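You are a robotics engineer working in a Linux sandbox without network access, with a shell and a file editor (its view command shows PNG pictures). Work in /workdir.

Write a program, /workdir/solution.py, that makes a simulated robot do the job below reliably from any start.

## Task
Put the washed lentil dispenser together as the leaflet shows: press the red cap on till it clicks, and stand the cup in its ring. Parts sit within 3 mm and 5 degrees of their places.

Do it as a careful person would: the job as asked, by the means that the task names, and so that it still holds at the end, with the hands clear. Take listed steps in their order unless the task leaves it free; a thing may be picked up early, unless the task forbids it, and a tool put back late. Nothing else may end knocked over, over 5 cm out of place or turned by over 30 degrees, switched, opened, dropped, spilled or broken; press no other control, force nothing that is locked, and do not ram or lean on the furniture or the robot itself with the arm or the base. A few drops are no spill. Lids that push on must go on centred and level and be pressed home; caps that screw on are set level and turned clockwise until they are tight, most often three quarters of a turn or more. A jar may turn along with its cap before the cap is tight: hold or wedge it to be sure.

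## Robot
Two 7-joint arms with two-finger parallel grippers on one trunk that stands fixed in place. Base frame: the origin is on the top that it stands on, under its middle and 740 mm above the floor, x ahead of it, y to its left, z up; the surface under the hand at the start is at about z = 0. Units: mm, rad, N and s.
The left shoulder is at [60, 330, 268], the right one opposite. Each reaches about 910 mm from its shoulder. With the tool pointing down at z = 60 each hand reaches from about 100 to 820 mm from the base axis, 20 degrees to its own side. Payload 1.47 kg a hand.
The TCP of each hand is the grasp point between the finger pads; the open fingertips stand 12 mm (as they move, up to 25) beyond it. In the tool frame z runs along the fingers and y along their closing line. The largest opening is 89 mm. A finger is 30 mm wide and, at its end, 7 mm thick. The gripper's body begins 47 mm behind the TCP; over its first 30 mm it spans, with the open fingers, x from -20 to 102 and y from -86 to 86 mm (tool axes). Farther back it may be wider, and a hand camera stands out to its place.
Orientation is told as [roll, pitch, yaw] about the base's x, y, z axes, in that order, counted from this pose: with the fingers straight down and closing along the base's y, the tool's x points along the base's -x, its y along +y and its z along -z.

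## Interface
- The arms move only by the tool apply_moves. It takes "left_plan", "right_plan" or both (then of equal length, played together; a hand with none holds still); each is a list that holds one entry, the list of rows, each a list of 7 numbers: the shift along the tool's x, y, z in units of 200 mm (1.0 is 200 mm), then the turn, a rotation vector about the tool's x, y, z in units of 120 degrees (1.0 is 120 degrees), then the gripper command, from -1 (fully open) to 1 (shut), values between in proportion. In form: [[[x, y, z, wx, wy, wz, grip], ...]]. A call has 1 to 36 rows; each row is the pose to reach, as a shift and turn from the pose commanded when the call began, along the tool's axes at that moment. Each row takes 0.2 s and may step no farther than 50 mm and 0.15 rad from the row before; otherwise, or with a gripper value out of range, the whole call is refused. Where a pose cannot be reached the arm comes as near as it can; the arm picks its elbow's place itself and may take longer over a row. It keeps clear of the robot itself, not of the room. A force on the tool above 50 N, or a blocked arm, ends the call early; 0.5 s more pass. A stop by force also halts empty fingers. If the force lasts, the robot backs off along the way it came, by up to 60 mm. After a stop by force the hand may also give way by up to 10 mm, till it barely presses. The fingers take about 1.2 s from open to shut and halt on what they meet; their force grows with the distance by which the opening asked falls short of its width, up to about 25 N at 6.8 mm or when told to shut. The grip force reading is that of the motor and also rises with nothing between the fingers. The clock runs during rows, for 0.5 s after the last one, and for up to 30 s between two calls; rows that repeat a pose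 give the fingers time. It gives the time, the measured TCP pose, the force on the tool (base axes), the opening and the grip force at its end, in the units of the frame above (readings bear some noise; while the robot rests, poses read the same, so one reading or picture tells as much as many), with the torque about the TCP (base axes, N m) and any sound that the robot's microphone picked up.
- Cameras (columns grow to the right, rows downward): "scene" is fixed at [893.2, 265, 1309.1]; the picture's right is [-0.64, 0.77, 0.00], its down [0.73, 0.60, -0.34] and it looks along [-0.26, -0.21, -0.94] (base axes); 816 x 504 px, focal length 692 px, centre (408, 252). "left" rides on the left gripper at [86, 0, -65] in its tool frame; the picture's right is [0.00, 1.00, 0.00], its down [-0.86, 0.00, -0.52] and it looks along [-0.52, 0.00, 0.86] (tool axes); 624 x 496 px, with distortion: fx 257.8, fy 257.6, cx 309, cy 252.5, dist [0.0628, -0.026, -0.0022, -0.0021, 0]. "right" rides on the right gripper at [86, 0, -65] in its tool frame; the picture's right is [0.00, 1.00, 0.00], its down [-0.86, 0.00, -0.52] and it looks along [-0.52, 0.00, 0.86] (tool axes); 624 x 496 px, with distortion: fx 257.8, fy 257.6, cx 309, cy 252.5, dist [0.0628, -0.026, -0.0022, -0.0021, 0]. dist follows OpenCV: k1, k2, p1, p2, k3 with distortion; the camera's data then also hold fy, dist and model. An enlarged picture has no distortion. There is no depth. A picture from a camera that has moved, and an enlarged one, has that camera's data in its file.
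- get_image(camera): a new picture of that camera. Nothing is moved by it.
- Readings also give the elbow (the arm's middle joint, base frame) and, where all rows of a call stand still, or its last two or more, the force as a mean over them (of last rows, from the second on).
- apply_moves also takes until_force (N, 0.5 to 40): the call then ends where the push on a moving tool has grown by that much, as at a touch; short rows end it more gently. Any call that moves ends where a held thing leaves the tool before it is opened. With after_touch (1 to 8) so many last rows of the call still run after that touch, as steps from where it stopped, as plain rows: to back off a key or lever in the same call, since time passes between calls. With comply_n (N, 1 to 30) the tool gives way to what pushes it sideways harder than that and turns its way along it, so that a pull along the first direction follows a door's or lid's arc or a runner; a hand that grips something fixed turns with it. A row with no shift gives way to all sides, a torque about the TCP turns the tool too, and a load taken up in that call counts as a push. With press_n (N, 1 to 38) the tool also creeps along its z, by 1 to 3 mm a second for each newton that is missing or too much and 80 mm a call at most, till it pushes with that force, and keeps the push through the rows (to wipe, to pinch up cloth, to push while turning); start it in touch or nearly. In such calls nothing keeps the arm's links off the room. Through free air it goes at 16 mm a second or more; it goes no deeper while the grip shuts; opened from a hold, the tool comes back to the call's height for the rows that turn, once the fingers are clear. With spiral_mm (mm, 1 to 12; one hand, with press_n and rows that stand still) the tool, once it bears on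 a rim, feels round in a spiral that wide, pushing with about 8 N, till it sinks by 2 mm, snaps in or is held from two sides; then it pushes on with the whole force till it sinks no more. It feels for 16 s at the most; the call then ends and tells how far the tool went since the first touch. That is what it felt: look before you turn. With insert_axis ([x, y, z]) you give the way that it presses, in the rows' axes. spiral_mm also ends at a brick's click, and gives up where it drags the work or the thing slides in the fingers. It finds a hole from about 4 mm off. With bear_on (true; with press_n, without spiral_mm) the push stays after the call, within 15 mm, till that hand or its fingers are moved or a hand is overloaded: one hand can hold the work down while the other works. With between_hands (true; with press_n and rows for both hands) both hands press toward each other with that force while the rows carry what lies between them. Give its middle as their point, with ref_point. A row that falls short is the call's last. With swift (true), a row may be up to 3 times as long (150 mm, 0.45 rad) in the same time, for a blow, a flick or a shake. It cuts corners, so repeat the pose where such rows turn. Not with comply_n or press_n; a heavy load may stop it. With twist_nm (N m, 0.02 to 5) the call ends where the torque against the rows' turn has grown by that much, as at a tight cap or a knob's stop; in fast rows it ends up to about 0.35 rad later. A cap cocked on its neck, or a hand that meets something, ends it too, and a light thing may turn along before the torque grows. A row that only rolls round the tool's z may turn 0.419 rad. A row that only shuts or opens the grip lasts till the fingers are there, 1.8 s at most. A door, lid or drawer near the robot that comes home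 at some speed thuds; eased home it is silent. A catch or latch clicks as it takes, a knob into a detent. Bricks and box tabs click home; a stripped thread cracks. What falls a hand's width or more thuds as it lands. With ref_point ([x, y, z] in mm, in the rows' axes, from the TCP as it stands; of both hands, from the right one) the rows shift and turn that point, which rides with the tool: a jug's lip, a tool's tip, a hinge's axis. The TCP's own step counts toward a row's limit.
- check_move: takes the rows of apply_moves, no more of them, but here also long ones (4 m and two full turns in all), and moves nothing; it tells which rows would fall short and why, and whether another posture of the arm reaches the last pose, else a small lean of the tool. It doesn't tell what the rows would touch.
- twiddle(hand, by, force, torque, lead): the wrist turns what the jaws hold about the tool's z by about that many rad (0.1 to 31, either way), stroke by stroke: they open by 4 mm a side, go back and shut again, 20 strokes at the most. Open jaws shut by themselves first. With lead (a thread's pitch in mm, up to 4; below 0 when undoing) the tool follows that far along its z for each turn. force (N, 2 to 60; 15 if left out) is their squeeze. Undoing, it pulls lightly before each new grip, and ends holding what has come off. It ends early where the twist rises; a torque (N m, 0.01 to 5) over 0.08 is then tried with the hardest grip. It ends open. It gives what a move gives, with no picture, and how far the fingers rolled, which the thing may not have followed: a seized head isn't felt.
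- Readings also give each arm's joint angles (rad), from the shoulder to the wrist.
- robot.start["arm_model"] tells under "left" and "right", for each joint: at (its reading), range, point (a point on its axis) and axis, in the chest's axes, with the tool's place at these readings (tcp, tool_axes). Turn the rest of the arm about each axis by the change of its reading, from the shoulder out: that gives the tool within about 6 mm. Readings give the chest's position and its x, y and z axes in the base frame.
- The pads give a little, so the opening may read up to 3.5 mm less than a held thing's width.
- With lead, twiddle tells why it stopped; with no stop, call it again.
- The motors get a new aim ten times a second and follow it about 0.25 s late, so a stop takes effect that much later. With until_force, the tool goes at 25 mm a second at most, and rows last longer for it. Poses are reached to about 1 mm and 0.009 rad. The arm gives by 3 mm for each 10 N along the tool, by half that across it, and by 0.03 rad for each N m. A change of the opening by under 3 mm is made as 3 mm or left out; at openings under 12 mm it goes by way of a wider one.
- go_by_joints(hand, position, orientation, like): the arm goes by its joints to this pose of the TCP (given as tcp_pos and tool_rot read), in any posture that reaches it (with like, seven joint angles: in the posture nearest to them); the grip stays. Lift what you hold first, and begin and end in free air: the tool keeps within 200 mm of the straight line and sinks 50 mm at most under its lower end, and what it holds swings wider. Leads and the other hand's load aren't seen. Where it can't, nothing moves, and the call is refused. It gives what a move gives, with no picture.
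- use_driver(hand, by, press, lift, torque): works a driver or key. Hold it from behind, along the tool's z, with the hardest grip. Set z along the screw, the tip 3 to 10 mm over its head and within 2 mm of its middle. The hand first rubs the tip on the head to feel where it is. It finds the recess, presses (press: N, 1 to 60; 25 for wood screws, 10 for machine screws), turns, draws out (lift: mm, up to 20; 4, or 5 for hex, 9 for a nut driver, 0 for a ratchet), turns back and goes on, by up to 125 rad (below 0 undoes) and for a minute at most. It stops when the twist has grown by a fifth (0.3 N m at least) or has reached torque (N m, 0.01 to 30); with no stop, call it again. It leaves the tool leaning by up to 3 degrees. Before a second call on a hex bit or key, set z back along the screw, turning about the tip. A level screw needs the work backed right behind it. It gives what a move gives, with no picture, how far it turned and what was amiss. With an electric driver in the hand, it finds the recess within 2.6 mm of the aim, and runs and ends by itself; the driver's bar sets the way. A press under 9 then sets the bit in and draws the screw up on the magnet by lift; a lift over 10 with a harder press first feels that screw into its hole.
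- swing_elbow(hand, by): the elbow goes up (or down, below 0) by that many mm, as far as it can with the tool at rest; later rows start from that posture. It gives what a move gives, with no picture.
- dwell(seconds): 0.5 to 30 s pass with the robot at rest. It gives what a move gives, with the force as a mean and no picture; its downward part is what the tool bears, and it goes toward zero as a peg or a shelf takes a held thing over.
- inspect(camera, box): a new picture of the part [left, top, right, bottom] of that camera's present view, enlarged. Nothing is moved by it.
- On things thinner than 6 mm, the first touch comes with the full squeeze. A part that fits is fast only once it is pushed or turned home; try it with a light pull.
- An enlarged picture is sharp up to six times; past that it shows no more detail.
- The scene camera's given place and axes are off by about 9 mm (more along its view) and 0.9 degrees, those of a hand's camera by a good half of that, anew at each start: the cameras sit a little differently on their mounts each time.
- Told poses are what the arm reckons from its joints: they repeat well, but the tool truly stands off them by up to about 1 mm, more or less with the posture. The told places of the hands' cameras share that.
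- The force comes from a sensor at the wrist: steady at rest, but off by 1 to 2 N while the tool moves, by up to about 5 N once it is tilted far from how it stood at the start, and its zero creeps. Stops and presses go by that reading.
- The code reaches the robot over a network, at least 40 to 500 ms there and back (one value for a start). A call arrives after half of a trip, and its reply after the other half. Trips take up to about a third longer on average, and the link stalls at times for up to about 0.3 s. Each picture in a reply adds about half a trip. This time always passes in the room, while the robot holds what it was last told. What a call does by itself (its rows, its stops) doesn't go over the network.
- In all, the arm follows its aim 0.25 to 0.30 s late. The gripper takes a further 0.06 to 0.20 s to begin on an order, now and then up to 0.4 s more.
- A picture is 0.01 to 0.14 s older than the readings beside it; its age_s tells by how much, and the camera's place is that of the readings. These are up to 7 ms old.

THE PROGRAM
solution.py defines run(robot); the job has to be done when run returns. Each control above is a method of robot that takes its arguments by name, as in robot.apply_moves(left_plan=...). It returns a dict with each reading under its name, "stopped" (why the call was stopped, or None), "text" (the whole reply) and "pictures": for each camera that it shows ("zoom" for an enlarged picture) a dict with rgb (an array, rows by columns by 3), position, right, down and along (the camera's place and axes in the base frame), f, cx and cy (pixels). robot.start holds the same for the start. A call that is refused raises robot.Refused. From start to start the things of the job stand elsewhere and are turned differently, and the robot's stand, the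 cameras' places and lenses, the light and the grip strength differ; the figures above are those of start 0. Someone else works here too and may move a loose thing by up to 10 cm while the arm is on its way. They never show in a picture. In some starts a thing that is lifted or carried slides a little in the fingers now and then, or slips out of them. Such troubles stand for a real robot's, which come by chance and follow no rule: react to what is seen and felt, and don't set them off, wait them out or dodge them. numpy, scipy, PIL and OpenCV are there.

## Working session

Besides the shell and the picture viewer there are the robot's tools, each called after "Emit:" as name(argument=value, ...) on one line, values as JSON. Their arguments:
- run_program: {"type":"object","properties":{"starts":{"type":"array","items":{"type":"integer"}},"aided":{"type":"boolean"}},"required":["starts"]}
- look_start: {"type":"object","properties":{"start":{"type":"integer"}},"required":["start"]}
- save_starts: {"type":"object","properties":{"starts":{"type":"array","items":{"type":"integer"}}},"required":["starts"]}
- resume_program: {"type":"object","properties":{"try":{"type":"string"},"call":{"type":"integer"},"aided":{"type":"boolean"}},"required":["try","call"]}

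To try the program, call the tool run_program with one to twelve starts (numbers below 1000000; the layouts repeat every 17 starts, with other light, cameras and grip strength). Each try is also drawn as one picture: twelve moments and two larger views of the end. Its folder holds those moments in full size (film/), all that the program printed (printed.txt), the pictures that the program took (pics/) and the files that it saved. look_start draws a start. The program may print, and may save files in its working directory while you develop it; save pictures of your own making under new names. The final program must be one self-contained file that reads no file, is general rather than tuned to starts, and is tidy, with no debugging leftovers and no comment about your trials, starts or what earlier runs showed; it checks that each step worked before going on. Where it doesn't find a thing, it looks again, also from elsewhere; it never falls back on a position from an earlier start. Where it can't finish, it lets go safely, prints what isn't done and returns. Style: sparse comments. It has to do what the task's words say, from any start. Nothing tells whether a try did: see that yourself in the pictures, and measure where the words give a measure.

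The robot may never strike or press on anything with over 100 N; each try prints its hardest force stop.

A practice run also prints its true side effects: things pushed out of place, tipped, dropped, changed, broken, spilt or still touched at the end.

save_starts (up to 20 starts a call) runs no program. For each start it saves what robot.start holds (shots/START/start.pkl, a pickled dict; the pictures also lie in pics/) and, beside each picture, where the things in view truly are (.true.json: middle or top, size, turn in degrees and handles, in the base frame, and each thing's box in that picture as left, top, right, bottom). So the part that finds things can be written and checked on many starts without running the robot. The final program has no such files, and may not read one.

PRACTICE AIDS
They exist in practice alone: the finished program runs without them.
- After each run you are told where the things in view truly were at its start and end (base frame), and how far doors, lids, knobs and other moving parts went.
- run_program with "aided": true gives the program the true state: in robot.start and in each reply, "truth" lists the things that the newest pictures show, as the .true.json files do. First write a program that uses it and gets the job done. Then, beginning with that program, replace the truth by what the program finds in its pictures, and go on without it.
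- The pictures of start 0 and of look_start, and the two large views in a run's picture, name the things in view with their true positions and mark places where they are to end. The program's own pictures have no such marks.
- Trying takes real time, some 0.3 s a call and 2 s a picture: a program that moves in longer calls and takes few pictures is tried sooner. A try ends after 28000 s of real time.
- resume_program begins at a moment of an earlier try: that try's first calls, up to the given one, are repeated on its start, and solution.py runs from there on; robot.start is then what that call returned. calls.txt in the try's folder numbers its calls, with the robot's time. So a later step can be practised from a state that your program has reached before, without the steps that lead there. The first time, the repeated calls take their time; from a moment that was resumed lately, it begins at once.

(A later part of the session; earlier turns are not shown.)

Emit:
run_program(starts=[34,35,36,37,38,39,40,43,44], aided=true)

```text
start 34: the program ran to its end; ended at 1522 s after 987 calls; force stops 0; side effects: none; picture: runs/038_start34/film.png
truly, at the start (base frame, mm): dispenser stand middle [485.0, -23.0, 52.0], turned 115.0 degrees; drip tray middle [606.0, -351.0, 20.0], turned -104.0 degrees; wheel housing middle [453.0, 195.0, 49.0], turned 87.0 degrees; paddle wheel middle [460.0, 295.0, 39.0], turned -3.0 degrees; knob axle middle [543.0, 268.0, 28.0], turned 88.0 degrees; lentil hopper middle [373.0, -331.0, 54.0], turned -80.0 degrees; stone sieve middle [394.0, -216.0, 20.0], turned -84.0 degrees; hopper lid middle [586.0, -237.0, 24.0], turned 89.0 degrees; portion cup middle [655.0, 170.0, 34.0], turned -6.0 degrees;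 axle cap middle [582.0, 179.0, 20.0], turned 178.0 degrees; dispenser leaflet middle [194.0, 27.0, 133.0], turned 82.0 degrees; wheel board middle [528.0, 271.0, 20.0], turned 87.0 degrees; hopper board middle [525.0, -306.0, 5.0], turned 89.0 degrees
truly, at the end (base frame, mm): dispenser stand middle [485.0, -23.0, 52.0], turned 115.0 degrees; drip tray middle [493.0, -20.0, 25.0], turned 115.0 degrees; wheel housing middle [482.0, -25.0, 129.0], turned 115.0 degrees; paddle wheel middle [482.0, -26.0, 137.0], turned -155.0 degrees; knob axle middle [479.0, -21.0, 137.0], turned -154.0 degrees; lentil hopper middle [482.0, -25.0, 205.0], turned -65.0 degrees; stone sieve middle [483.0, -26.0, 244.0], turned 115.0 degrees; hopper lid middle [483.0, -26.0, 263.0], turned 115.0 degrees; portion cup middle [506.0, -18.0, 43.0], turned 114.0 degrees; axle cap middle [497.0, -59.0, 136.0], turned -155.0 degrees; hopper board middle [525.0, -306.0, 5.0], turned 89.0 degrees; wheel board middle [524.0, 271.0, 20.0], turned 88.0 degrees; teal t-shirt middle [287.0, -604.0, 40.0], its own corners (two of the hem, then the upper outer ends) [[226.0, -630.0, 5.0], [277.0, -583.0, 5.0], [394.0, -616.0, 5.0], [311.0, -644.0, 5.0]], the middle of its top edge [303.0, -623.0, 83.0], 17% lying open
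81 0 Setback: the right hand fell short: stopped in row 3 (right hand): the held thing left the
91 0 Setback: the tray lies so that no grip takes it to its seat.
127 0 Setback: the right hand fell short: None.
616 8 Setback: the left arm cannot get there.
643 8 Setback: the left arm cannot get there.
671 8 Setback: the left arm cannot get there.
700 8 Setback: the left arm cannot get there.
726 8 Setback: the left arm cannot get there.
755 8 Setback: the left arm cannot get there.
782 8 Setback: the left arm cannot get there.
809 8 Setback: the left arm cannot get there.
836 8 Setback: the left arm cannot get there.
869 8 Setback: the left arm cannot get there.
897 8 Setback: the left arm cannot get there.
929 8 Setback: the left arm cannot get there.
956 8 Setback: the left arm cannot get there.
984 8 Setback: the left arm cannot get there.
987 8 Not fitted: cup.
calls 987 clock 1521.4 cpu 253

start 35: the program ran to its end; ended at 1410 s after 1017 calls; force stops 0; side effects: none; picture: runs/038_start35/film.png
truly, at the start (base frame, mm): dispenser stand middle [453.0, 51.0, 52.0], turned -31.0 degrees; drip tray middle [607.0, -340.0, 20.0], turned 40.0 degrees; wheel housing middle [455.0, 240.0, 49.0], turned 90.0 degrees; paddle wheel middle [456.0, 340.0, 39.0], turned 0.0 degrees; knob axle middle [540.0, 318.0, 28.0], turned 93.0 degrees; lentil hopper middle [388.0, -339.0, 55.0], turned 18.0 degrees; stone sieve middle [631.0, -114.0, 20.0], turned 101.0 degrees; hopper lid middle [647.0, 83.0, 15.0], turned -140.0 degrees; portion cup middle [491.0, 500.0, 25.0], turned -15.0 degrees; axle cap middle [584.0, 231.0, 20.0], turned -179.0 degrees; hopper board middle [504.0, -231.0, 5.0], turned 97.0 degrees; wheel board middle [525.0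, 320.0, 20.0], turned 90.0 degrees; dispenser leaflet middle [209.0, 18.0, 133.0], turned 85.0 degrees
truly, at the end (base frame, mm): dispenser stand middle [453.0, 51.0, 52.0], turned -31.0 degrees; drip tray middle [448.0, 44.0, 25.0], turned -31.0 degrees; wheel housing middle [455.0, 53.0, 129.0], turned 149.0 degrees; paddle wheel middle [454.0, 54.0, 137.0], turned 58.0 degrees; knob axle middle [459.0, 51.0, 136.0], turned 60.0 degrees; lentil hopper middle [454.0, 54.0, 205.0], turned -31.0 degrees; stone sieve middle [454.0, 55.0, 244.0], turned -31.0 degrees; hopper lid middle [453.0, 55.0, 263.0], turned -31.0 degrees; portion cup middle [437.0, 35.0, 43.0], turned -37.0 degrees; axle cap middle [423.0, 73.0, 136.0], turned -122.0 degrees; teal t-shirt middle [287.0, -554.0, 40.0], its own corners (two of the hem, then the upper outer ends) [[226.0, -580.0, 5.0], [277.0, -533.0, 5.0], [394.0, -566.0, 5.0], [311.0, -594.0, 5.0]], the middle of its top edge [303.0, -573.0, 83.0], 17% lying open; clothes basket middle [305.0, -542.0, 45.0], turned 90.0 degrees; wheel board middle [525.0, 320.0, 20.0], turned 90.0 degrees; hopper board middle [504.0, -231.0, 5.0], turned 97.0 degrees
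305 4 Setback: the right arm was stopped: stopped (right hand): the held thing left the tool; th
318 4 Setback: the cap is not where it should be.
572 8 Setback: the cup is not where it should be.
645 8 Setback: the left arm cannot get there.
677 8 Setback: the left arm cannot get there.
704 8 Setback: the left arm cannot get there.
731 8 Setback: the left arm cannot get there.
760 8 Setback: the left arm cannot get there.
792 8 Setback: the left arm cannot get there.
820 8 Setback: the left arm cannot get there.
846 8 Setback: the left arm cannot get there.
880 8 Setback: the left arm cannot get there.
918 8 Setback: the left arm cannot get there.
950 8 Setback: the left arm cannot get there.
982 8 Setback: the left arm cannot get there.
1014 8 Setback: the left arm cannot get there.
1017 8 Not fitted: cup.
calls 1017 clock 1409.8 cpu 299

start 36: the program ran to its end; ended at 1416 s after 1021 calls; force stops 0; side effects: none; picture: runs/038_start36/film.png
truly, at the start (base frame, mm): dispenser stand middle [451.0, -66.0, 52.0], turned 48.0 degrees; drip tray middle [657.0, -510.0, 19.0], turned 161.0 degrees; wheel housing middle [448.0, 142.0, 49.0], turned 90.0 degrees; paddle wheel middle [449.0, 242.0, 39.0], turned 0.0 degrees; knob axle middle [533.0, 219.0, 28.0], turned 92.0 degrees; lentil hopper middle [353.0, -447.0, 53.0], turned -134.0 degrees; stone sieve middle [385.0, -313.0, 20.0], turned 101.0 degrees; hopper lid middle [642.0, -28.0, 15.0], turned 96.0 degrees; portion cup middle [651.0, 209.0, 34.0], turned 133.0 degrees; axle cap middle [577.0, 133.0, 20.0], turned -179.0 degrees; wheel board middle [518.0, 222.0, 20.0], turned 90.0 degrees; dispenser leaflet middle [165.0, -40.0, 133.0], turned 92.0 degrees; hopper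 board middle [513.0, -378.0, 5.0], turned 90.0 degrees
truly, at the end (base frame, mm): dispenser stand middle [451.0, -66.0, 52.0], turned 48.0 degrees; drip tray middle [458.0, -72.0, 25.0], turned 48.0 degrees; wheel housing middle [449.0, -64.0, 129.0], turned 47.0 degrees; paddle wheel middle [448.0, -64.0, 137.0], turned -43.0 degrees; knob axle middle [452.0, -61.0, 136.0], turned -45.0 degrees; lentil hopper middle [449.0, -65.0, 205.0], turned 47.0 degrees; stone sieve middle [449.0, -65.0, 244.0], turned -133.0 degrees; hopper lid middle [449.0, -65.0, 263.0], turned -42.0 degrees; portion cup middle [468.0, -78.0, 43.0], turned 53.0 degrees; axle cap middle [423.0, -91.0, 136.0], turned -44.0 degrees; hopper board middle [513.0, -378.0, 5.0], turned 90.0 degrees; wheel board middle [516.0, 222.0, 20.0], turned 90.0 degrees
149 1 Setback: the housing is not where it should be.
628 8 Setback: the right hand fell short: stopped in row 6 (right hand): the held thing left the
687 8 Setback: the right arm cannot get there.
719 8 Setback: the right arm cannot get there.
746 8 Setback: the right arm cannot get there.
775 8 Setback: the right arm cannot get there.
803 8 Setback: the right arm cannot get there.
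831 8 Setback: the right arm cannot get there.
863 8 Setback: the right arm cannot get there.
891 8 Setback: the right arm cannot get there.
919 8 Setback: the right arm cannot get there.
957 8 Setback: the right arm cannot get there.
986 8 Setback: the right arm cannot get there.
1019 8 Setback: the right arm cannot get there.
1021 8 Not fitted: cup.
calls 1021 clock 1415.5 cpu 228

start 37: the program ran to its end; ended at 1247 s after 1004 calls; force stops 0; side effects: none; picture: runs/038_start37/film.png
truly, at the start (base frame, mm): dispenser stand middle [515.0, -96.0, 52.0], turned -180.0 degrees; drip tray middle [607.0, -402.0, 20.0], turned -43.0 degrees; wheel housing middle [456.0, 131.0, 49.0], turned 88.0 degrees; paddle wheel middle [460.0, 231.0, 39.0], turned -2.0 degrees; knob axle middle [544.0, 206.0, 28.0], turned 90.0 degrees; lentil hopper middle [421.0, -444.0, 55.0], turned 167.0 degrees; stone sieve middle [402.0, -281.0, 20.0], turned -157.0 degrees; hopper lid middle [673.0, -218.0, 24.0], turned -102.0 degrees; portion cup middle [479.0, 385.0, 17.0], turned -167.0 degrees; axle cap middle [585.0, 117.0, 20.0], turned 178.0 degrees; dispenser leaflet middle [195.0, -35.0, 133.0], turned 87.0 degrees; wheel board middle [529.0, 209.0, 20.0], turned 88.0 degrees; hopper board middle [539.0, -357.0, 5.0], turned 92.0 degrees
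truly, at the end (base frame, mm): dispenser stand middle [515.0, -96.0, 52.0], turned -180.0 degrees; drip tray middle [514.0, -87.0, 25.0], turned -180.0 degrees; wheel housing middle [515.0, -99.0, 129.0], turned -180.0 degrees; paddle wheel middle [516.0, -99.0, 137.0], turned 90.0 degrees; knob axle middle [510.0, -98.0, 136.0], turned 89.0 degrees; lentil hopper middle [515.0, -99.0, 205.0], turned -180.0 degrees; stone sieve middle [514.0, -99.0, 244.0], turned -180.0 degrees; hopper lid middle [513.0, -99.0, 263.0], turned 0.0 degrees; portion cup middle [511.0, -75.0, 43.0], turned -179.0 degrees; axle cap middle [553.0, -98.0, 136.0], turned 89.0 degrees; hopper board middle [539.0, -357.0, 5.0], turned 92.0 degrees
600 8 Setback: the left arm cannot get there.
633 8 Setback: the left arm cannot get there.
663 8 Setback: the left arm cannot get there.
698 8 Setback: the left arm cannot get there.
733 8 Setback: the left arm cannot get there.
773 8 Setback: the left arm cannot get there.
807 8 Setback: the left arm cannot get there.
841 8 Setback: the left arm cannot get there.
875 8 Setback: the left arm cannot get there.
908 8 Setback: the left arm cannot get there.
941 8 Setback: the left arm cannot get there.
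974 8 Setback: the left arm cannot get there.
1002 8 Setback: the left arm cannot get there.
1004 8 Not fitted: cup.
calls 1004 clock 1247.1 cpu 200

start 38: the program ran to its end; ended at 1421 s after 1008 calls; force stops 0; side effects: none; picture: runs/038_start38/film.png
truly, at the start (base frame, mm): dispenser stand middle [548.0, -44.0, 52.0], turned 66.0 degrees; drip tray middle [555.0, -513.0, 19.0], turned -46.0 degrees; wheel housing middle [463.0, 149.0, 49.0], turned 89.0 degrees; paddle wheel middle [465.0, 249.0, 39.0], turned -1.0 degrees; knob axle middle [549.0, 225.0, 28.0], turned 92.0 degrees; lentil hopper middle [392.0, -452.0, 53.0], turned -76.0 degrees; stone sieve middle [428.0, -299.0, 20.0], turned -144.0 degrees; hopper lid middle [663.0, -252.0, 24.0], turned -87.0 degrees; portion cup middle [522.0, 352.0, 34.0], turned -109.0 degrees; axle cap middle [592.0, 138.0, 20.0], turned 180.0 degrees; wheel board middle [534.0, 228.0, 20.0], turned 89.0 degrees; dispenser leaflet middle [208.0, -33.0, 133.0], turned 93.0 degrees; hopper board middle [549.0, -373.0, 5.0], turned 90.0 degrees
truly, at the end (base frame, mm): dispenser stand middle [548.0, -44.0, 52.0], turned 66.0 degrees; drip tray middle [557.0, -49.0, 25.0], turned 66.0 degrees; wheel housing middle [545.0, -43.0, 129.0], turned 65.0 degrees; paddle wheel middle [545.0, -44.0, 137.0], turned -25.0 degrees; knob axle middle [547.0, -39.0, 136.0], turned -26.0 degrees; lentil hopper middle [545.0, -44.0, 205.0], turned -116.0 degrees; hopper lid middle [545.0, -43.0, 263.0], turned -26.0 degrees; portion cup middle [568.0, -57.0, 43.0], turned 67.0 degrees; axle cap middle [530.0, -78.0, 136.0], turned 159.0 degrees; hopper board middle [549.0, -373.0, 5.0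], turned 90.0 degrees; wheel board middle [532.0, 228.0, 20.0], turned 90.0 degrees
625 8 Setback: the right arm cannot get there.
653 8 Setback: the right arm cannot get there.
685 8 Setback: the right arm cannot get there.
722 8 Setback: the right arm cannot get there.
749 8 Setback: the right arm cannot get there.
776 8 Setback: the right arm cannot get there.
805 8 Setback: the right arm cannot get there.
844 8 Setback: the right arm cannot get there.
877 8 Setback: the right arm cannot get there.
906 8 Setback: the right arm cannot get there.
940 8 Setback: the right arm cannot get there.
967 8 Setback: the right arm cannot get there.
1005 8 Setback: the right arm cannot get there.
1008 8 Not fitted: cup.
calls 1008 clock 1421.3 cpu 221

start 39: the program ran to its end; ended at 1283 s after 984 calls; force stops 0; side effects: none; picture: runs/038_start39/film.png
truly, at the start (base frame, mm): dispenser stand middle [482.0, 11.0, 52.0], turned 87.0 degrees; drip tray middle [652.0, -218.0, 20.0], turned 18.0 degrees; wheel housing middle [448.0, 182.0, 49.0], turned 92.0 degrees; paddle wheel middle [445.0, 282.0, 39.0], turned 2.0 degrees; knob axle middle [530.0, 262.0, 28.0], turned 95.0 degrees; lentil hopper middle [373.0, -375.0, 53.0], turned 132.0 degrees; stone sieve middle [401.0, -143.0, 18.0], turned 149.0 degrees; hopper lid middle [654.0, -72.0, 15.0], turned -3.0 degrees; portion cup middle [456.0, 344.0, 34.0], turned 90.0 degrees; axle cap middle [577.0, 177.0, 20.0], turned -177.0 degrees; dispenser leaflet middle [183.0, -12.0, 133.0], turned 92.0 degrees; wheel board middle [515.0, 264.0, 20.0], turned 92.0 degrees; hopper board middle [528.0, -284.0, 5.0], turned 92.0 degrees
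truly, at the end (base frame, mm): dispenser stand middle [482.0, 11.0, 52.0], turned 87.0 degrees; drip tray middle [492.0, 10.0, 25.0], turned 87.0 degrees; wheel housing middle [480.0, 11.0, 129.0], turned -93.0 degrees; paddle wheel middle [480.0, 11.0, 137.0], turned -3.0 degrees; knob axle middle [480.0, 17.0, 136.0], turned -4.0 degrees; lentil hopper middle [480.0, 11.0, 205.0], turned 87.0 degrees; stone sieve middle [479.0, 11.0, 244.0], turned 87.0 degrees; hopper lid middle [478.0, 11.0, 263.0], turned 177.0 degrees; portion cup middle [506.0, 5.0, 43.0], turned 81.0 degrees; axle cap middle [478.0, -26.0, 136.0], turned -5.0 degrees; wheel board middle [514.0, 264.0, 20.0], turned 92.0 degrees; hopper board middle [528.0, -284.0, 5.0], turned 92.0 degrees
407 5 Setback: the right hand fell short: stopped in row 6 (right hand): the held thing left the
601 8 Setback: the left arm cannot get there.
634 8 Setback: the left arm cannot get there.
666 8 Setback: the left arm cannot get there.
693 8 Setback: the left arm cannot get there.
721 8 Setback: the left arm cannot get there.
749 8 Setback: the left arm cannot get there.
773 8 Setback: the left arm cannot get there.
805 8 Setback: the left arm cannot get there.
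836 8 Setback: the left arm cannot get there.
862 8 Setback: the left arm cannot get there.
901 8 Setback: the left arm cannot get there.
928 8 Setback: the left arm cannot get there.
954 8 Setback: the left arm cannot get there.
981 8 Setback: the left arm cannot get there.
984 8 Not fitted: cup.
calls 984 clock 1283.0 cpu 263

start 40: the program ran to its end; ended at 1587 s after 1076 calls; force stops 0; side effects: none; picture: runs/038_start40/film.png
truly, at the start (base frame, mm): dispenser stand middle [392.0, -37.0, 52.0], turned -138.0 degrees; drip tray middle [596.0, -463.0, 19.0], turned 3.0 degrees; wheel housing middle [409.0, 183.0, 49.0], turned 88.0 degrees; paddle wheel middle [413.0, 283.0, 39.0], turned -2.0 degrees; knob axle middle [497.0, 257.0, 28.0], turned 90.0 degrees; lentil hopper middle [414.0, -398.0, 55.0], turned 91.0 degrees; stone sieve middle [389.0, -286.0, 20.0], turned -4.0 degrees; hopper lid middle [631.0, -258.0, 24.0], turned 83.0 degrees; portion cup middle [585.0, 312.0, 34.0], turned 83.0 degrees; axle cap middle [538.0, 169.0, 20.0], turned 179.0 degrees; dispenser leaflet middle [162.0, -26.0, 133.0], turned 91.0 degrees; hopper board middle [488.0, -323.0, 5.0], turned 91.0 degrees; wheel board middle [482.0, 260.0, 20.0], turned 88.0 degrees
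truly, at the end (base frame, mm): dispenser stand middle [392.0, -37.0, 52.0], turned -138.0 degrees; drip tray middle [386.0, -30.0, 25.0], turned -138.0 degrees; wheel housing middle [395.0, -38.0, 129.0], turned 42.0 degrees; paddle wheel middle [395.0, -38.0, 137.0], turned 131.0 degrees; knob axle middle [390.0, -42.0, 136.0], turned 131.0 degrees; lentil hopper middle [395.0, -38.0, 205.0], turned 42.0 degrees; stone sieve middle [395.0, -38.0, 244.0], turned 42.0 degrees; hopper lid middle [394.0, -39.0, 263.0], turned 132.0 degrees; portion cup middle [376.0, -23.0, 43.0], turned -137.0 degrees; axle cap middle [422.0, -14.0, 136.0], turned 131.0 degrees; hopper board middle [488.0, -323.0, 5.0], turned 91.0 degrees; wheel board middle [482.0, 260.0, 20.0], turned 88.0 degrees
70 0 Setback: the tray lies so that no grip takes it to its seat.
78 0 Setback: the tray lies so that no grip takes it to its seat.
86 0 Setback: the tray lies so that no grip takes it to its seat.
629 8 Setback: the right arm cannot get there.
666 8 Setback: the right arm cannot get there.
704 8 Setback: the right arm cannot get there.
745 8 Setback: the right arm cannot get there.
781 8 Setback: the right arm cannot get there.
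819 8 Setback: the right arm cannot get there.
855 8 Setback: the right arm cannot get there.
893 8 Setback: the right arm cannot get there.
929 8 Setback: the right arm cannot get there.
965 8 Setback: the right arm cannot get there.
1001 8 Setback: the right arm cannot get there.
1042 8 Setback: the right arm cannot get there.
1075 8 Setback: the right arm cannot get there.
1076 8 Not fitted: cup.
calls 1076 clock 1587.0 cpu 239

start 43: the program ran to its end; ended at 1381 s after 1086 calls; force stops 0; side effects: none; picture: runs/038_start43/film.png
truly, at the start (base frame, mm): dispenser stand middle [464.0, -79.0, 52.0], turned 97.0 degrees; drip tray middle [631.0, -357.0, 20.0], turned 19.0 degrees; wheel housing middle [464.0, 138.0, 49.0], turned 6.0 degrees; paddle wheel middle [448.0, 242.0, 39.0], turned 2.0 degrees; knob axle middle [533.0, 224.0, 28.0], turned 95.0 degrees; lentil hopper middle [596.0, -508.0, 51.0], turned 75.0 degrees; stone sieve middle [464.0, -356.0, 20.0], turned 119.0 degrees; hopper lid middle [652.0, -188.0, 23.0], turned 103.0 degrees; portion cup middle [658.0, 9.0, 25.0], turned -2.0 degrees; axle cap middle [581.0, 139.0, 20.0], turned -177.0 degrees; wheel board middle [518.0, 225.0, 20.0], turned 92.0 degrees; hopper board middle [539.0, -348.0, 5.0], turned 103.0 degrees; dispenser leaflet middle [193.0, -38.0, 133.0], turned 93.0 degrees
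truly, at the end (base frame, mm): dispenser stand middle [464.0, -79.0, 52.0], turned 97.0 degrees; drip tray middle [474.0, -78.0, 25.0], turned 97.0 degrees; wheel housing middle [462.0, -80.0, 129.0], turned 97.0 degrees; paddle wheel middle [462.0, -79.0, 137.0], turned 7.0 degrees; knob axle middle [462.0, -75.0, 136.0], turned 5.0 degrees; lentil hopper middle [462.0, -80.0, 205.0], turned -83.0 degrees; stone sieve middle [461.0, -80.0, 244.0], turned -83.0 degrees; hopper lid middle [461.0, -81.0, 263.0], turned 97.0 degrees; portion cup middle [487.0, -78.0, 43.0], turned 98.0 degrees; axle cap middle [467.0, -117.0, 136.0], turned 3.0 degrees; hopper board middle [539.0, -348.0, 5.0], turned 103.0 degrees; wheel board middle [516.0, 224.0, 20.0], turned 93.0 degrees
635 8 Setback: the cup does not go in.
730 8 Setback: the right arm cannot get there.
755 8 Setback: the right arm cannot get there.
783 8 Setback: the right arm cannot get there.
812 8 Setback: the right arm cannot get there.
846 8 Setback: the right arm cannot get there.
878 8 Setback: the right arm cannot get there.
911 8 Setback: the right arm cannot get there.
951 8 Setback: the right arm cannot get there.
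984 8 Setback: the right arm cannot get there.
1017 8 Setback: the right arm cannot get there.
1049 8 Setback: the right arm cannot get there.
1082 8 Setback: the right arm cannot get there.
1086 8 Not fitted: cup.
calls 1086 clock 1380.9 cpu 254

start 44: the program ran to its end; ended at 1265 s after 963 calls; force stops 0; side effects: none; picture: runs/038_start44/film.png
truly, at the start (base frame, mm): dispenser stand middle [471.0, 48.0, 52.0], turned 19.0 degrees; drip tray middle [653.0, -345.0, 20.0], turned -162.0 degrees; wheel housing middle [455.0, 240.0, 49.0], turned 90.0 degrees; paddle wheel middle [456.0, 340.0, 39.0], turned 0.0 degrees; knob axle middle [540.0, 318.0, 28.0], turned 92.0 degrees; lentil hopper middle [368.0, -327.0, 52.0], turned 24.0 degrees; stone sieve middle [569.0, -185.0, 20.0], turned 163.0 degrees; hopper lid middle [637.0, -25.0, 15.0], turned 167.0 degrees; portion cup middle [663.0, 139.0, 24.0], turned 7.0 degrees; axle cap middle [584.0, 231.0, 20.0], turned -179.0 degrees; dispenser leaflet middle [194.0, -13.0, 133.0], turned 90.0 degrees; wheel board middle [525.0, 320.0, 20.0], turned 90.0 degrees; hopper board middle [532.0, -260.0, 5.0], turned 93.0 degrees
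truly, at the end (base frame, mm): dispenser stand middle [471.0, 48.0, 52.0], turned 19.0 degrees; drip tray middle [475.0, 39.0, 25.0], turned 19.0 degrees; wheel housing middle [471.0, 50.0, 129.0], turned 18.0 degrees; paddle wheel middle [470.0, 50.0, 137.0], turned -73.0 degrees; knob axle middle [477.0, 51.0, 136.0], turned -73.0 degrees; lentil hopper middle [471.0, 49.0, 205.0], turned 18.0 degrees; stone sieve middle [470.0, 48.0, 244.0], turned 18.0 degrees; hopper lid middle [470.0, 47.0, 263.0], turned -72.0 degrees; portion cup middle [480.0, 26.0, 43.0], turned 25.0 degrees; axle cap middle [436.0, 39.0, 136.0], turned 108.0 degrees; teal t-shirt middle [287.0, -554.0, 40.0], its own corners (two of the hem, then the upper outer ends) [[226.0, -580.0, 5.0], [277.0, -533.0, 5.0], [394.0, -566.0, 5.0], [311.0, -594.0, 5.0]], the middle of its top edge [303.0, -573.0, 83.0], 17% lying open; clothes basket middle [305.0, -542.0, 45.0], turned 90.0 degrees; wheel board middle [525.0, 320.0, 20.0], turned 90.0 degrees; hopper board middle [532.0, -260.0, 5.0], turned 93.0 degrees
490 7 Setback: the lid is not home.
544 8 Setback: the fingers met something on their way to the cup.
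559 8 Setback: the fingers met something on their way to the cup.
576 8 Setback: the fingers met something on their way to the cup.
593 8 Setback: the fingers met something on their way to the cup.
646 8 Setback: the right arm cannot get there.
681 8 Setback: the right arm cannot get there.
722 8 Setback: the right arm cannot get there.
752 8 Setback: the right arm cannot get there.
790 8 Setback: the right arm cannot get there.
823 8 Setback: the right arm cannot get there.
856 8 Setback: the right arm cannot get there.
889 8 Setback: the right arm cannot get there.
927 8 Setback: the right arm cannot get there.
961 8 Setback: the right arm cannot get there.
963 8 Not fitted: cup.
calls 963 clock 1265.3 cpu 201
```

```bash
cd /workdir/dev; grep -H "TRUE" ../runs/038_*/log.txt | cut -c13-190; echo; grep -H "confirm tray\|entered tray" ../runs/038_*/log.txt | cut -c13-; echo; W=170 ./lg 038_start34 60 175 | grep -v "see stand" | cut -c1-170 | head -50
```

```text
start34/log.txt:987 TRUE tray -0.7,0.1,0.3 housing -0.5,0.9,0 wheel -1.5,1.3,0 axle -0.8,1.9,0 cap -0.7,1.6,-1 hopper -0.5,0.9,0 sieve -1.9,0.4,0.5 lid -1.9,0.4,0 cup -4.3,1,0
start35/log.txt:1017 TRUE tray -0.7,0,0.3 housing 0.7,0,0 wheel -0.7,0.4,0 axle 0,0.4,-1 cap 0,0.7,-1 hopper -0.7,0.4,0 sieve -1.2,1.2,0.5 lid -2.1,0.7,0 cup -5.5,0.2,0
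start36/log.txt:1021 TRUE tray 0.2,-0.6,0.3 housing 0.1,0.1,0 wheel -0.5,0.9,0 axle -0.7,-0.1,-1 cap -0.3,1.4,-1 hopper -0.6,-0.5,0 sieve -0.6,-0.5,0.5 lid -0.6,-0.5,0 cup 2.5,1.
start37/log.txt:1004 TRUE tray 1,-0.4,0.3 housing 0,0.3,0 wheel -1,0.3,0 axle -0.1,-0.7,-1 cap -1,-0.7,-1 hopper 0,0.3,0 sieve 1,0.3,0.5 lid 2,0.3,0 cup 4,1.1,0
start38/log.txt:1008 TRUE tray -0.9,-1.7,0.3 housing -0.3,0.4,0 wheel -1.2,0,0 axle -0.9,0.2,-1 cap -1.4,-0.1,-1 hopper -1.2,0,0 sieve -0.3,0.4,0.5 lid -0.3,0.4,0 cup -3.7,-1.4,0
start39/log.txt:984 TRUE tray -0.5,-1.4,0.3 housing -0.1,-0.7,0 wheel -0.1,-0.7,0 axle 0.8,-0.4,-1 cap -0.2,-0.6,-1 hopper -0.1,-0.7,0 sieve -0.2,0.3,0.5 lid -0.2,1.3,0 cup -4.7,
start40/log.txt:1076 TRUE tray -0.2,-0.6,0.3 housing -1.6,0.1,0 wheel -1.6,0.1,0 axle -0.3,-0.3,-1 cap -0.7,0.3,-1 hopper -1.6,0.1,0 sieve -1.6,0.1,0.5 lid -0.1,0.1,0 cup 2.5,1,0
start43/log.txt:1086 TRUE tray -0.2,-1.4,0.3 housing -0.7,-0.6,0 wheel 0.2,-0.7,0 axle -0.9,-1.2,-1 cap -1.1,-1,-1 hopper -0.7,-0.6,0 sieve -0.6,0.4,0.5 lid -1.6,0.5,0 cup -1.8,-
start44/log.txt:963 TRUE tray 0.9,-1.2,0.3 housing 0.7,-0.8,0 wheel -0.3,-0.5,0 axle 1.5,-1.8,-1 cap 1,0.2,-1 hopper 0.3,-1.8,0 sieve -0.9,-2.4,0.5 lid -1.3,-3.3,0 cup 1.3,-1.6,0

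start34/log.txt:149 entered tray [-0.3  0.2  2.2]
start34/log.txt:160 confirm tray -0.2,-0.4,-0.2|0.1,-0.3,-0.1
start35/log.txt:114 entered tray [-0.2  0.   1.1]
start35/log.txt:126 confirm tray 0.7,-0.6,0.3|0,-0.2,0.3
start36/log.txt:127 entered tray [1.5 1.  1.7]
start36/log.txt:137 confirm tray -0.1,0,0.6|-0.2,-0.1,-0.2
start37/log.txt:140 entered tray [-0.6 -1.4  1.5]
start37/log.txt:152 confirm tray -1.5,0.3,0.2|-0.3,0.4,0
start38/log.txt:143 entered tray [-0.1 -1.8  1.3]
start38/log.txt:155 confirm tray 0,-0.5,0.2|-0.7,0.4,0
start39/log.txt:117 entered tray [ 0.4 -2.3  1.9]
start39/log.txt:129 confirm tray -0.2,-1.1,0|-1.9,-0.9,-0.6
start40/log.txt:141 entered tray [0.2 0.7 1.3]
start40/log.txt:151 confirm tray 0.3,0.6,0.3|-1.4,0,-0.2
start43/log.txt:117 entered tray [ 0.1 -0.6  1.4]
start43/log.txt:128 confirm tray 0.6,0,0.1|-1.3,-0.4,0.2
start44/log.txt:104 entered tray [0.5 0.5 2.2]
start44/log.txt:114 confirm tray 0.4,0.7,0.3|0.2,0.8,0.1

62 STATE [] ()
62 PLAN tray 2.1 right cost 2.1 grip [  0.  -53.7  35.8] z [ 0.   0.2 -1. ] lean 10 DOWN None
63   move right 1 {} -> 315.3,-590.8,494.5 F 0.2,0.2,0.3 gap 50.0 
66 see tray  q 0.61 seen 0.59 d -0.7,0.2,0|-0.3,-0.1,0.1 err 1,-1.8,0.3 y -104.3/-104 t 0.6/0
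69 see tray  q 0.59 seen 0.57 d -0.2,0.5,0.5|0.1,0.4,0.1 err 0.8,-1.3,0.8 y -104.2/-104 t 0.2/0
72 see tray  q 0.57 seen 0.48 d 0.1,0.2,-0.2|0,0.1,-0.1 err 0.9,-1.1,0.6 y -104.3/-104 t 0.1/0
76   move right 12 {'until_force': 6} -> 555,-338.1,45.2 F 0.7,0.2,0.5 gap 50.0 
78 see tray  q 0.62 seen 0.36 d 1.3,-0.6,-0.2|0.2,-0.2,-0.1 err 2.1,-1.7,0.4 y -104.4/-104 t 0.2/0
79   move right 1 {} -> 554.9,-338.1,45.1 F 0.3,-0.1,0.6 gap 32.0 
81   move right 6 {} -> 554.2,-338.4,119.8 F -0.1,0.2,-0.1 gap 0.0 stopped in row 3 (right hand): the held thing left the tool; the commanded pose is now the measured one
81   STOP apply_moves stopped in row 3 (right hand): the held thing left the tool; the commanded pose is now the measured one
81 PRINT Setback: the right hand fell short: stopped in row 3 (right hand): the held thing left the tool; the commanded pose is now the measured one.
91 NO PLAN tray
91 PRINT Setback: the tray lies so that no grip takes it to its seat.
99 PLAN tray 2.1 right cost 2.1 grip [  0.  -53.7  35.8] z [ 0.   0.2 -1. ] lean 10 DOWN None
100   move right 1 {} -> 515.9,-293.2,186.6 F -0.2,0.3,1.4 gap 49.7 
104 see tray  q 0.61 seen 0.59 d -0.5,0.2,1.2|0.2,-0.2,0.1 err 0.9,-2.2,0.3 y -104.3/-104 t 0.6/0
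107 see tray  q 0.58 seen 0.57 d -0.1,0.1,0.6|0.1,0.5,0.1 err 0.9,-2.1,0.9 y -104.2/-104 t 0.1/0
110 see tray  q 0.57 seen 0.47 d 0,0.3,-0.4|0,0,0 err 0.9,-1.7,0.5 y -104.2/-104 t 0.1/0
114   move right 12 {'until_force': 6} -> 553.6,-338.9,45.5 F 0.2,0.1,0.5 gap 49.7 
116 see tray  q 0.58 seen 0.36 d 0.7,-0.4,-0.2|0,0,0 err 1.6,-2.1,0.4 y -104.2/-104 t 0.1/0
117   move right 1 {} -> 553.2,-338.9,45.7 F 0.2,0.1,0.3 gap 32.0 
121 see tray held q 0.70 seen 0.22 d 0.5,-0.6,0.6|-0.1,0,0.3 err 1.9,-1.6,0.6 y -103.9/-104 t 0.2/0
121 slides 0.70 0.17 0.37 0.70 0.20 0.29 0.70 0.21 0.55 0.48 0.24 0.31 -> err 1.9,-1.6,0.6 y -103.9/-104 t 0.2/0
125 see tray held q 0.47 seen 0.22 d 1.9,0.3,-2.6|1.9,-4.3,-0.1 err -0.2,-1.2,0.5 y 114.6/115 t 9.8/9
125 slides 0.46 0.22 0.47 0.42 0.18 0.43 0.41 0.25 0.43 0.47 0.22 0.24 -> err -0.2,-1.2,0.5 y 114.6/115 t 9.8/9
127 PRINT Setback: the right hand fell short: None.
129   move right 1 {'until_force': 12} -> 627.6,41.2,182.2 F 0.2,0.7,0.2 gap 32.0 
133 see tray held q 0.45 seen 0.22 d 0.7,0.1,0|0,-0.1,0 err 0.5,-0.7,1.1 y 114.8/115 t 5.0/4
136   move right 9 {'until_force': 8} -> 529.3,94.3,71.4 F 0.3,0.5,-0.1 gap 32.0 
138 see tray held q 0.43 seen 0.20 d 0.8,0.3,-2.3|1.1,-2.1,-0.1 err 0.6,-1.2,1 y 115.1/115 t 8.0/8
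139   move right 8 {'until_force': 8} -> 567,13.1,71.4 F 0.2,0.8,-0.1 gap 32.0 
141 see tray held q 0.45 seen 0.21 d 1.4,0.5,-2.5|0.9,-1.7,-0.3 err 1.3,-1.2,0.2 y 114.5/115 t 4.6/5
145   move right 36 {'until_force': 10} -> 566.3,12.8,53 F 0.4,0.5,0.8 gap 32.0 
146   move right 5 {'until_force': 8, 'comply_n': 3} -> 550.4,5.8,53 F 0.3,0.6,-0.1 gap 32.0 
147   move right 6 {'until_force': 5} -> 543.2,2.4,54 F 1.4,1.3,-0.1 gap 32.0 stopped in row 6 (right hand): the force on the tool changed by as much as was asked; the co
148   move right 3 {'until_force': 5} -> 543.1,2.2,54.5 F 1.5,1.2,0.6 gap 32.0 stopped in row 3 (right hand): the force on the tool changed by as much as was asked; the c
149   move right 2 {'until_force': 4} -> 543.2,2.2,52.1 F 2.9,1.7,1.2 gap 32.0 
149 entered tray [-0.3  0.2  2.2]
151   move right 1 {} -> 543.5,2.5,51.1 F 0.4,0.5,0.3 gap 49.3 
160 see tray  q 0.41 seen 1.10 d 0,0.1,-1.7|0.4,0.4,0 err 0.8,-0.7,-0.7 y 114.8/115 t 0.3/0
160 confirm tray -0.2,-0.4,-0.2|0.1,-0.3,-0.1
160 STATE ['tray'] ('tray',)
160 PLAN housing 0.7 left cost 0.7 grip [ 0.   0.  77.9] z [ 0.  0. -1.] lean 2 DOWN None
163   move left 1 {} -> 350,340.8,397.8 F 0.9,-0.1,-0.7 gap 72.0 
166 see housing  q 0.84 seen 0.48 d -2.7,1.2,0.1|0.4,1.9,0 err 1.4,-1,-0.1 y -93.0/87 t 0.1/0
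169 see housing  q 0.85 seen 0.48 d 0,0.3,-0.3|0,0,0 err 1.4,-0.7,-0.4 y -93.0/87 t 0.1/0
172 see housing  q 0.78 seen 0.48 d 0.2,0,0.4|0,0,0 err 1.6,-0.7,0 y -93.0/87 t 0.1/0
```

```bash
cd /workdir/dev; W=170 awk '$1>=60 && $1<=100' ../runs/038_start40/log.txt | cut -c1-150 | tail -22; echo; W=170 ./lg 038_start43 560 640 | grep -v "slides" | head -34; echo;  W=170 ./lg 038_start44 470 562 | tail -32
```

```text
70 match lid [ 632. -264.   15.]  3 q 0.53 seen 1.61 err 0.9,-0.5,-0.3 y 82.4/83 t 13.3/14
70 match housing [ 580. -604.   70.]  3 q 0.11 seen 1.80 err 204,-766.5,-4.9 y 176.2/88 t 7.8/0
70 match housing [388. 176.  70.]  4 q 0.52 seen 2.09 err -0.2,0,-0.4 y 87.7/88 t 1.7/0
70 match hopper [ 412. -424.   55.]  4 q 0.36 seen 3.78 err 0,0.5,-0.2 y 90.5/91 t 0.3/0
70 match right board [ 512. -324.    9.]  2 q 0.53 seen 1.43 err 1.6,0.4,-2 y 90.3/91 t 0.2/0
70 match left board [500. 260.   9.]  2 q 0.52 seen 1.90 err 2,0.1,-16.3 y 87.8/88 t 0.2/0
70 STATE [] ()
70 NO PLAN tray
70 PRINT Setback: the tray lies so that no grip takes it to its seat.
78 match tray [ 597.4 -458.1    5.8]  2 q 0.44 seen 1.38 err 0.4,-0.2,0.2 y 2.9/3 t 9.6/9
78 match tray [ 597.4 -458.1    5.8] upset 2 q 0.44 seen 0.59 err 1.7,4.6,-13.1 y 2.2/3 t 172.5/9
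78 NO PLAN tray
78 PRINT Setback: the tray lies so that no grip takes it to its seat.
86 match tray [ 597.7 -458.4    5.9]  2 q 0.45 seen 1.38 err 0,0.1,0.2 y 2.6/3 t 9.6/9
86 match tray [ 597.7 -458.4    5.9] upset 2 q 0.51 seen 0.59 err 1.5,4.9,-13.2 y 2.3/3 t 172.5/9
86 NO PLAN tray
86 PRINT Setback: the tray lies so that no grip takes it to its seat.
94 match tray [ 597.5 -458.1    5.8]  2 q 0.45 seen 1.38 err 0.1,0.1,0.7 y 2.4/3 t 9.8/9
94 match tray [ 597.5 -458.1    5.8] upset 2 q 0.42 seen 0.59 err 1.6,4.8,-12.9 y 2.2/3 t 172.3/9
94 PLAN tray 2.7 right cost 2.7 grip [  0.  -57.1  34.9] z [ 0.   0.3 -0.9] lean 30 DOWN None
95   move right 1 {} -> 505.5,-396.9,182.7 F 0.3,-0.3,-0.4 gap 50.1 
100 see tray  q 0.57 seen 0.62 d 0.1,-0.4,0.8|-3.4,1.1,0.2 err 0.4,0.3,1.6 y 2.7/3 t 6.3/9

562   move right 6 {'until_force': 4} -> 530.6,-70.2,78.6 F 0.5,0.6,1.1 gap 4.8 stopped in row 6 (right hand): the force on the tool changed by as much as was asked; the 
563   move right 2 {'until_force': 4} -> 530.5,-70.5,78.2 F 0.5,0.4,-0.1 gap 4.8 stopped in row 2 (right hand): the force on the tool changed by as much as was asked; the
563 blocked cup [-0.7 -0.1  2.8]
566 see cup held q 0.56 seen 0.22 d 0.3,-0.2,0.7|0,0.1,0.2 err 0.6,-0.5,0.3 y 97.3/97 t 0.3/3
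566 see stand  q 0.49 seen 0.18 d -0.3,-0.2,0.7|0,-0.1,-0.2 err -1.9,0,-0.6 y 96.9/97 t 0.1/0
570   move right 7 {'until_force': 4} -> 530.1,-69.7,79 F 0.5,0.6,1.3 gap 4.8 stopped in row 7 (right hand): the force on the tool changed by as much as was asked; the co
571   move right 2 {'until_force': 4} -> 530.1,-69.9,78.2 F 0.4,0.5,0.6 gap 4.8 stopped in row 2 (right hand): the force on the tool changed by as much as was asked; the 
571 blocked cup [0.5 0.4 3.1]
574 see cup held q 0.58 seen 0.21 d 0.3,-0.4,0.8|-0.1,0,0.2 err 0.6,0.1,0.8 y 97.1/97 t 0.3/3
574 see stand  q 0.48 seen 0.18 d -0.2,-0.3,0.5|0,-0.1,-0.2 err -1.9,-0.2,-0.7 y 96.9/97 t 0.1/0
578   move right 7 {'until_force': 4} -> 529.2,-69.7,78.2 F 0.3,0.2,0.1 gap 4.8 stopped in row 7 (right hand): the force on the tool changed by as much as was asked; the 
579   move right 2 {'until_force': 4} -> 529.7,-69.6,78.4 F 0.6,0.5,1.6 gap 4.8 stopped in row 2 (right hand): the force on the tool changed by as much as was asked; the 
579 blocked cup [0.3 0.4 3. ]
582 see cup held q 0.57 seen 0.22 d 0,-0.5,0.7|-0.1,0.2,0.2 err 0.6,-0.5,0.6 y 97.2/97 t 0.2/2
582 see stand  q 0.49 seen 0.18 d -0.5,-0.2,0.5|0,-0.1,-0.2 err -2.1,0,-0.8 y 96.9/97 t 0.1/0
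587 see cup held q 0.56 seen 0.22 d 0.5,-0.2,0.7|0,0,0.1 err 0.5,-0.4,1.1 y 96.7/96 t 0.5/2
587 see stand  q 0.48 seen 0.18 d -0.3,-0.2,0.5|0,-0.1,-0.2 err -1.9,0,-0.7 y 96.9/97 t 0.1/0
591   move right 6 {'until_force': 4} -> 529.6,-68.9,78.2 F 0.6,0.5,0.3 gap 4.8 stopped in row 6 (right hand): the force on the tool changed by as much as was asked; the 
592   move right 2 {'until_force': 4} -> 530.1,-68.8,77.8 F 0.5,0.5,1.5 gap 4.8 stopped in row 2 (right hand): the force on the tool changed by as much as was asked; the 
592 blocked cup [ 1.2 -0.   2.7]
595 see cup held q 0.53 seen 0.23 d 0.2,-0.3,0.5|-0.1,0.1,0.2 err 1.5,-0.2,0.2 y 97.2/97 t 0.2/3
595 see stand  q 0.50 seen 0.18 d -0.1,-0.3,0.4|0,-0.1,-0.2 err -1.8,-0.1,-0.8 y 96.9/97 t 0.1/0
598 see cup held q 0.59 seen 0.22 d 0.2,-0.4,0.5|-0.1,0.2,0.2 err 0.4,-0.1,0.2 y 97.2/97 t 0.2/2
598 see stand  q 0.52 seen 0.18 d -0.3,-0.4,0.4|0,-0.1,-0.2 err -1.9,-0.2,-0.9 y 96.9/97 t 0.1/0
602   move right 7 {'until_force': 4} -> 529.8,-71.3,78.5 F 0.3,0.2,0.5 gap 4.8 stopped in row 7 (right hand): the force on the tool changed by as much as was asked; the 
603   move right 2 {'until_force': 4} -> 530.2,-71.1,78.2 F 0.1,0.1,1.6 gap 4.8 stopped in row 2 (right hand): the force on the tool changed by as much as was asked; the 
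603 blocked cup [-1.2  0.3  2.6]
606 see cup held q 0.57 seen 0.21 d 0.2,-0.5,0.6|-0.1,0.2,0.2 err 0.8,0.1,0.1 y 97.2/97 t 0.1/3
606 see stand  q 0.51 seen 0.18 d -0.3,-0.4,0.5|0,-0.1,-0.2 err -1.9,-0.2,-0.8 y 96.9/97 t 0.1/0
611 see cup held q 0.57 seen 0.22 d 0.3,-0.1,0.7|-0.1,0.2,0.2 err 0.5,-0.1,0.8 y 97.3/97 t 0.2/3
611 see stand  q 0.48 seen 0.18 d -0.2,0,0.4|0,-0.1,-0.2 err -1.9,0.2,-0.9 y 96.9/97 t 0.1/0
616 see cup held q 0.59 seen 0.22 d 0.2,-0.6,0.9|0,0.1,0.2 err 1.4,0.2,0.5 y 97.2/97 t 0.4/2
616 see stand  q 0.50 seen 0.18 d -0.2,-0.3,0.6|0,-0.1,-0.2 err -1.9,-0.1,-0.6 y 96.9/97 t 0.1/0
620   move right 6 {'until_force': 4} -> 529.1,-70,78.4 F 0.8,0.3,0.5 gap 4.8 stopped in row 6 (right hand): the force on the tool changed by as much as was asked; the co

511 slides 0.63 0.51 0.63 0.63 0.63 0.50 0.63 0.56 0.63 0.63 0.44 0.28 -> err 0,1.8,-2.5 y -162.5/-73 t 0.2/0
511 see sieve  q 0.75 seen 0.09 d -0.3,-0.8,0|0,0,0.3 err -1.7,-1.5,-2.2 y 17.9/18 t 0.4/0
512   move right 1 {'until_force': 7} -> 471.1,49.2,298.8 F 0.6,0.3,-0.6 gap 23.6 
516 see lid held q 0.64 seen 0.41 d -1.2,-1.5,1.1|-0.6,0.3,0.5 err 0.4,1.3,-2.4 y -162.0/-72 t 0.4/0
516 see sieve  q 0.73 seen 0.08 d 0.5,-0.5,0|0,0,0.3 err -0.9,-1.2,-2.2 y 17.9/18 t 0.4/0
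519 see lid held q 0.64 seen 0.41 d -1.2,-1.1,1.2|-0.6,0.2,0.5 err 0.3,1.4,-2.6 y -162.0/-72 t 0.3/0
519 see sieve  q 0.70 seen 0.08 d 0.1,-0.4,0|0,0,0.3 err -1.3,-1.1,-2.2 y 17.9/18 t 0.4/0
523   move right 7 {'until_force': 4} -> 471.3,49.8,283.4 F 0.3,0.9,-0.2 gap 23.6 
523 entered lid [-0.4  0.4 -0.8]
524   move right 1 {} -> 471.4,49.8,283.1 F 0.5,0.3,0 gap 42.0 
528 see stand  q 0.55 seen 0.18 d 0.4,0.2,-0.2|0,0,0 err 0.9,-1.1,-2.4 y 18.7/19 t 0.1/0
529 see sieve  q 0.00 seen 0.00 d 0,0,0|0,0,0 err 1,0.4,-2.4 y 17.5/18 t 0.4/0
529 see lid  q 0.59 seen 0.50 d 0.3,-2,1.4|0.4,-0.5,0 err 0.4,-0.8,-1.1 y -161.9/-72 t 0.4/0
529 confirm lid -1.2,-1.9,0.8|0.2,-0.8,0.5
529 STATE ['tray', 'housing', 'wheel', 'axle', 'cap', 'hopper', 'sieve', 'lid'] ('lid',)
529 PLAN cup 5.0 right cost 5.0 grip [  0.  -76.3  58.8] z [ 0.   0.4 -0.9] lean 38 DOWN None
530   move right 1 {} -> 471.6,48.4,368.1 F 0.9,0.4,-0.2 gap 22.8 
534 see cup  q 0.74 seen 0.83 d 2.8,2.3,-2.7|1,-1.1,-0.2 err 0.5,1.3,-2.2 y 7.3/7 t 13.5/13
537 see cup  q 0.74 seen 0.79 d -0.1,0.7,0.1|0,-0.1,0 err 0.4,2,-2.1 y 7.3/7 t 13.4/13
540 see cup  q 0.75 seen 0.58 d -0.1,0.5,0.4|-0.1,0.4,-0.1 err 0.4,2.5,-1.7 y 7.2/7 t 13.4/13
544   move right 12 {'until_force': 6} -> 673.8,77,55.8 F 1.1,-0.1,-0.4 gap 22.8 stopped in row 11 (right hand): the arm was blocked (upper arm on something outside); the
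544   STOP apply_moves stopped in row 11 (right hand): the arm was blocked (upper arm on something outside); the commanded pose is now the measured one
544 PRINT Setback: the fingers met something on their way to the cup.
545   move right 4 {'until_force': 12} -> 671.6,62.5,70.8 F 1.1,0.2,-0.7 gap 22.8 
548 PLAN cup 5.1 right cost 5.1 grip [  0.  -76.3  58.8] z [ 0.   0.4 -0.9] lean 38 DOWN None
551 see cup  q 0.74 seen 0.83 d 0.4,-0.7,-0.7|0.2,-0.4,0 err 0.7,1.8,-2.4 y 7.2/7 t 13.5/13
554 see cup  q 0.74 seen 0.79 d -0.3,0.2,0.4|-0.1,0,0.1 err 0.4,2,-1.9 y 7.3/7 t 13.4/13
557 see cup  q 0.77 seen 0.58 d 0.2,0.3,0.3|-0.1,0.4,-0.2 err 0.6,2.3,-1.6 y 7.1/7 t 13.4/13
559   move right 12 {'until_force': 6} -> 673.5,80,55.2 F 1.2,-0.1,-0.3 gap 22.8 stopped in row 12 (right hand): the arm was blocked (upper arm on something outside); the
559   STOP apply_moves stopped in row 12 (right hand): the arm was blocked (upper arm on something outside); the commanded pose is now the measured one
559 PRINT Setback: the fingers met something on their way to the cup.
560   move right 4 {'until_force': 12} -> 673.5,62.4,71.5 F 1.1,0.1,-0.7 gap 22.8 
```

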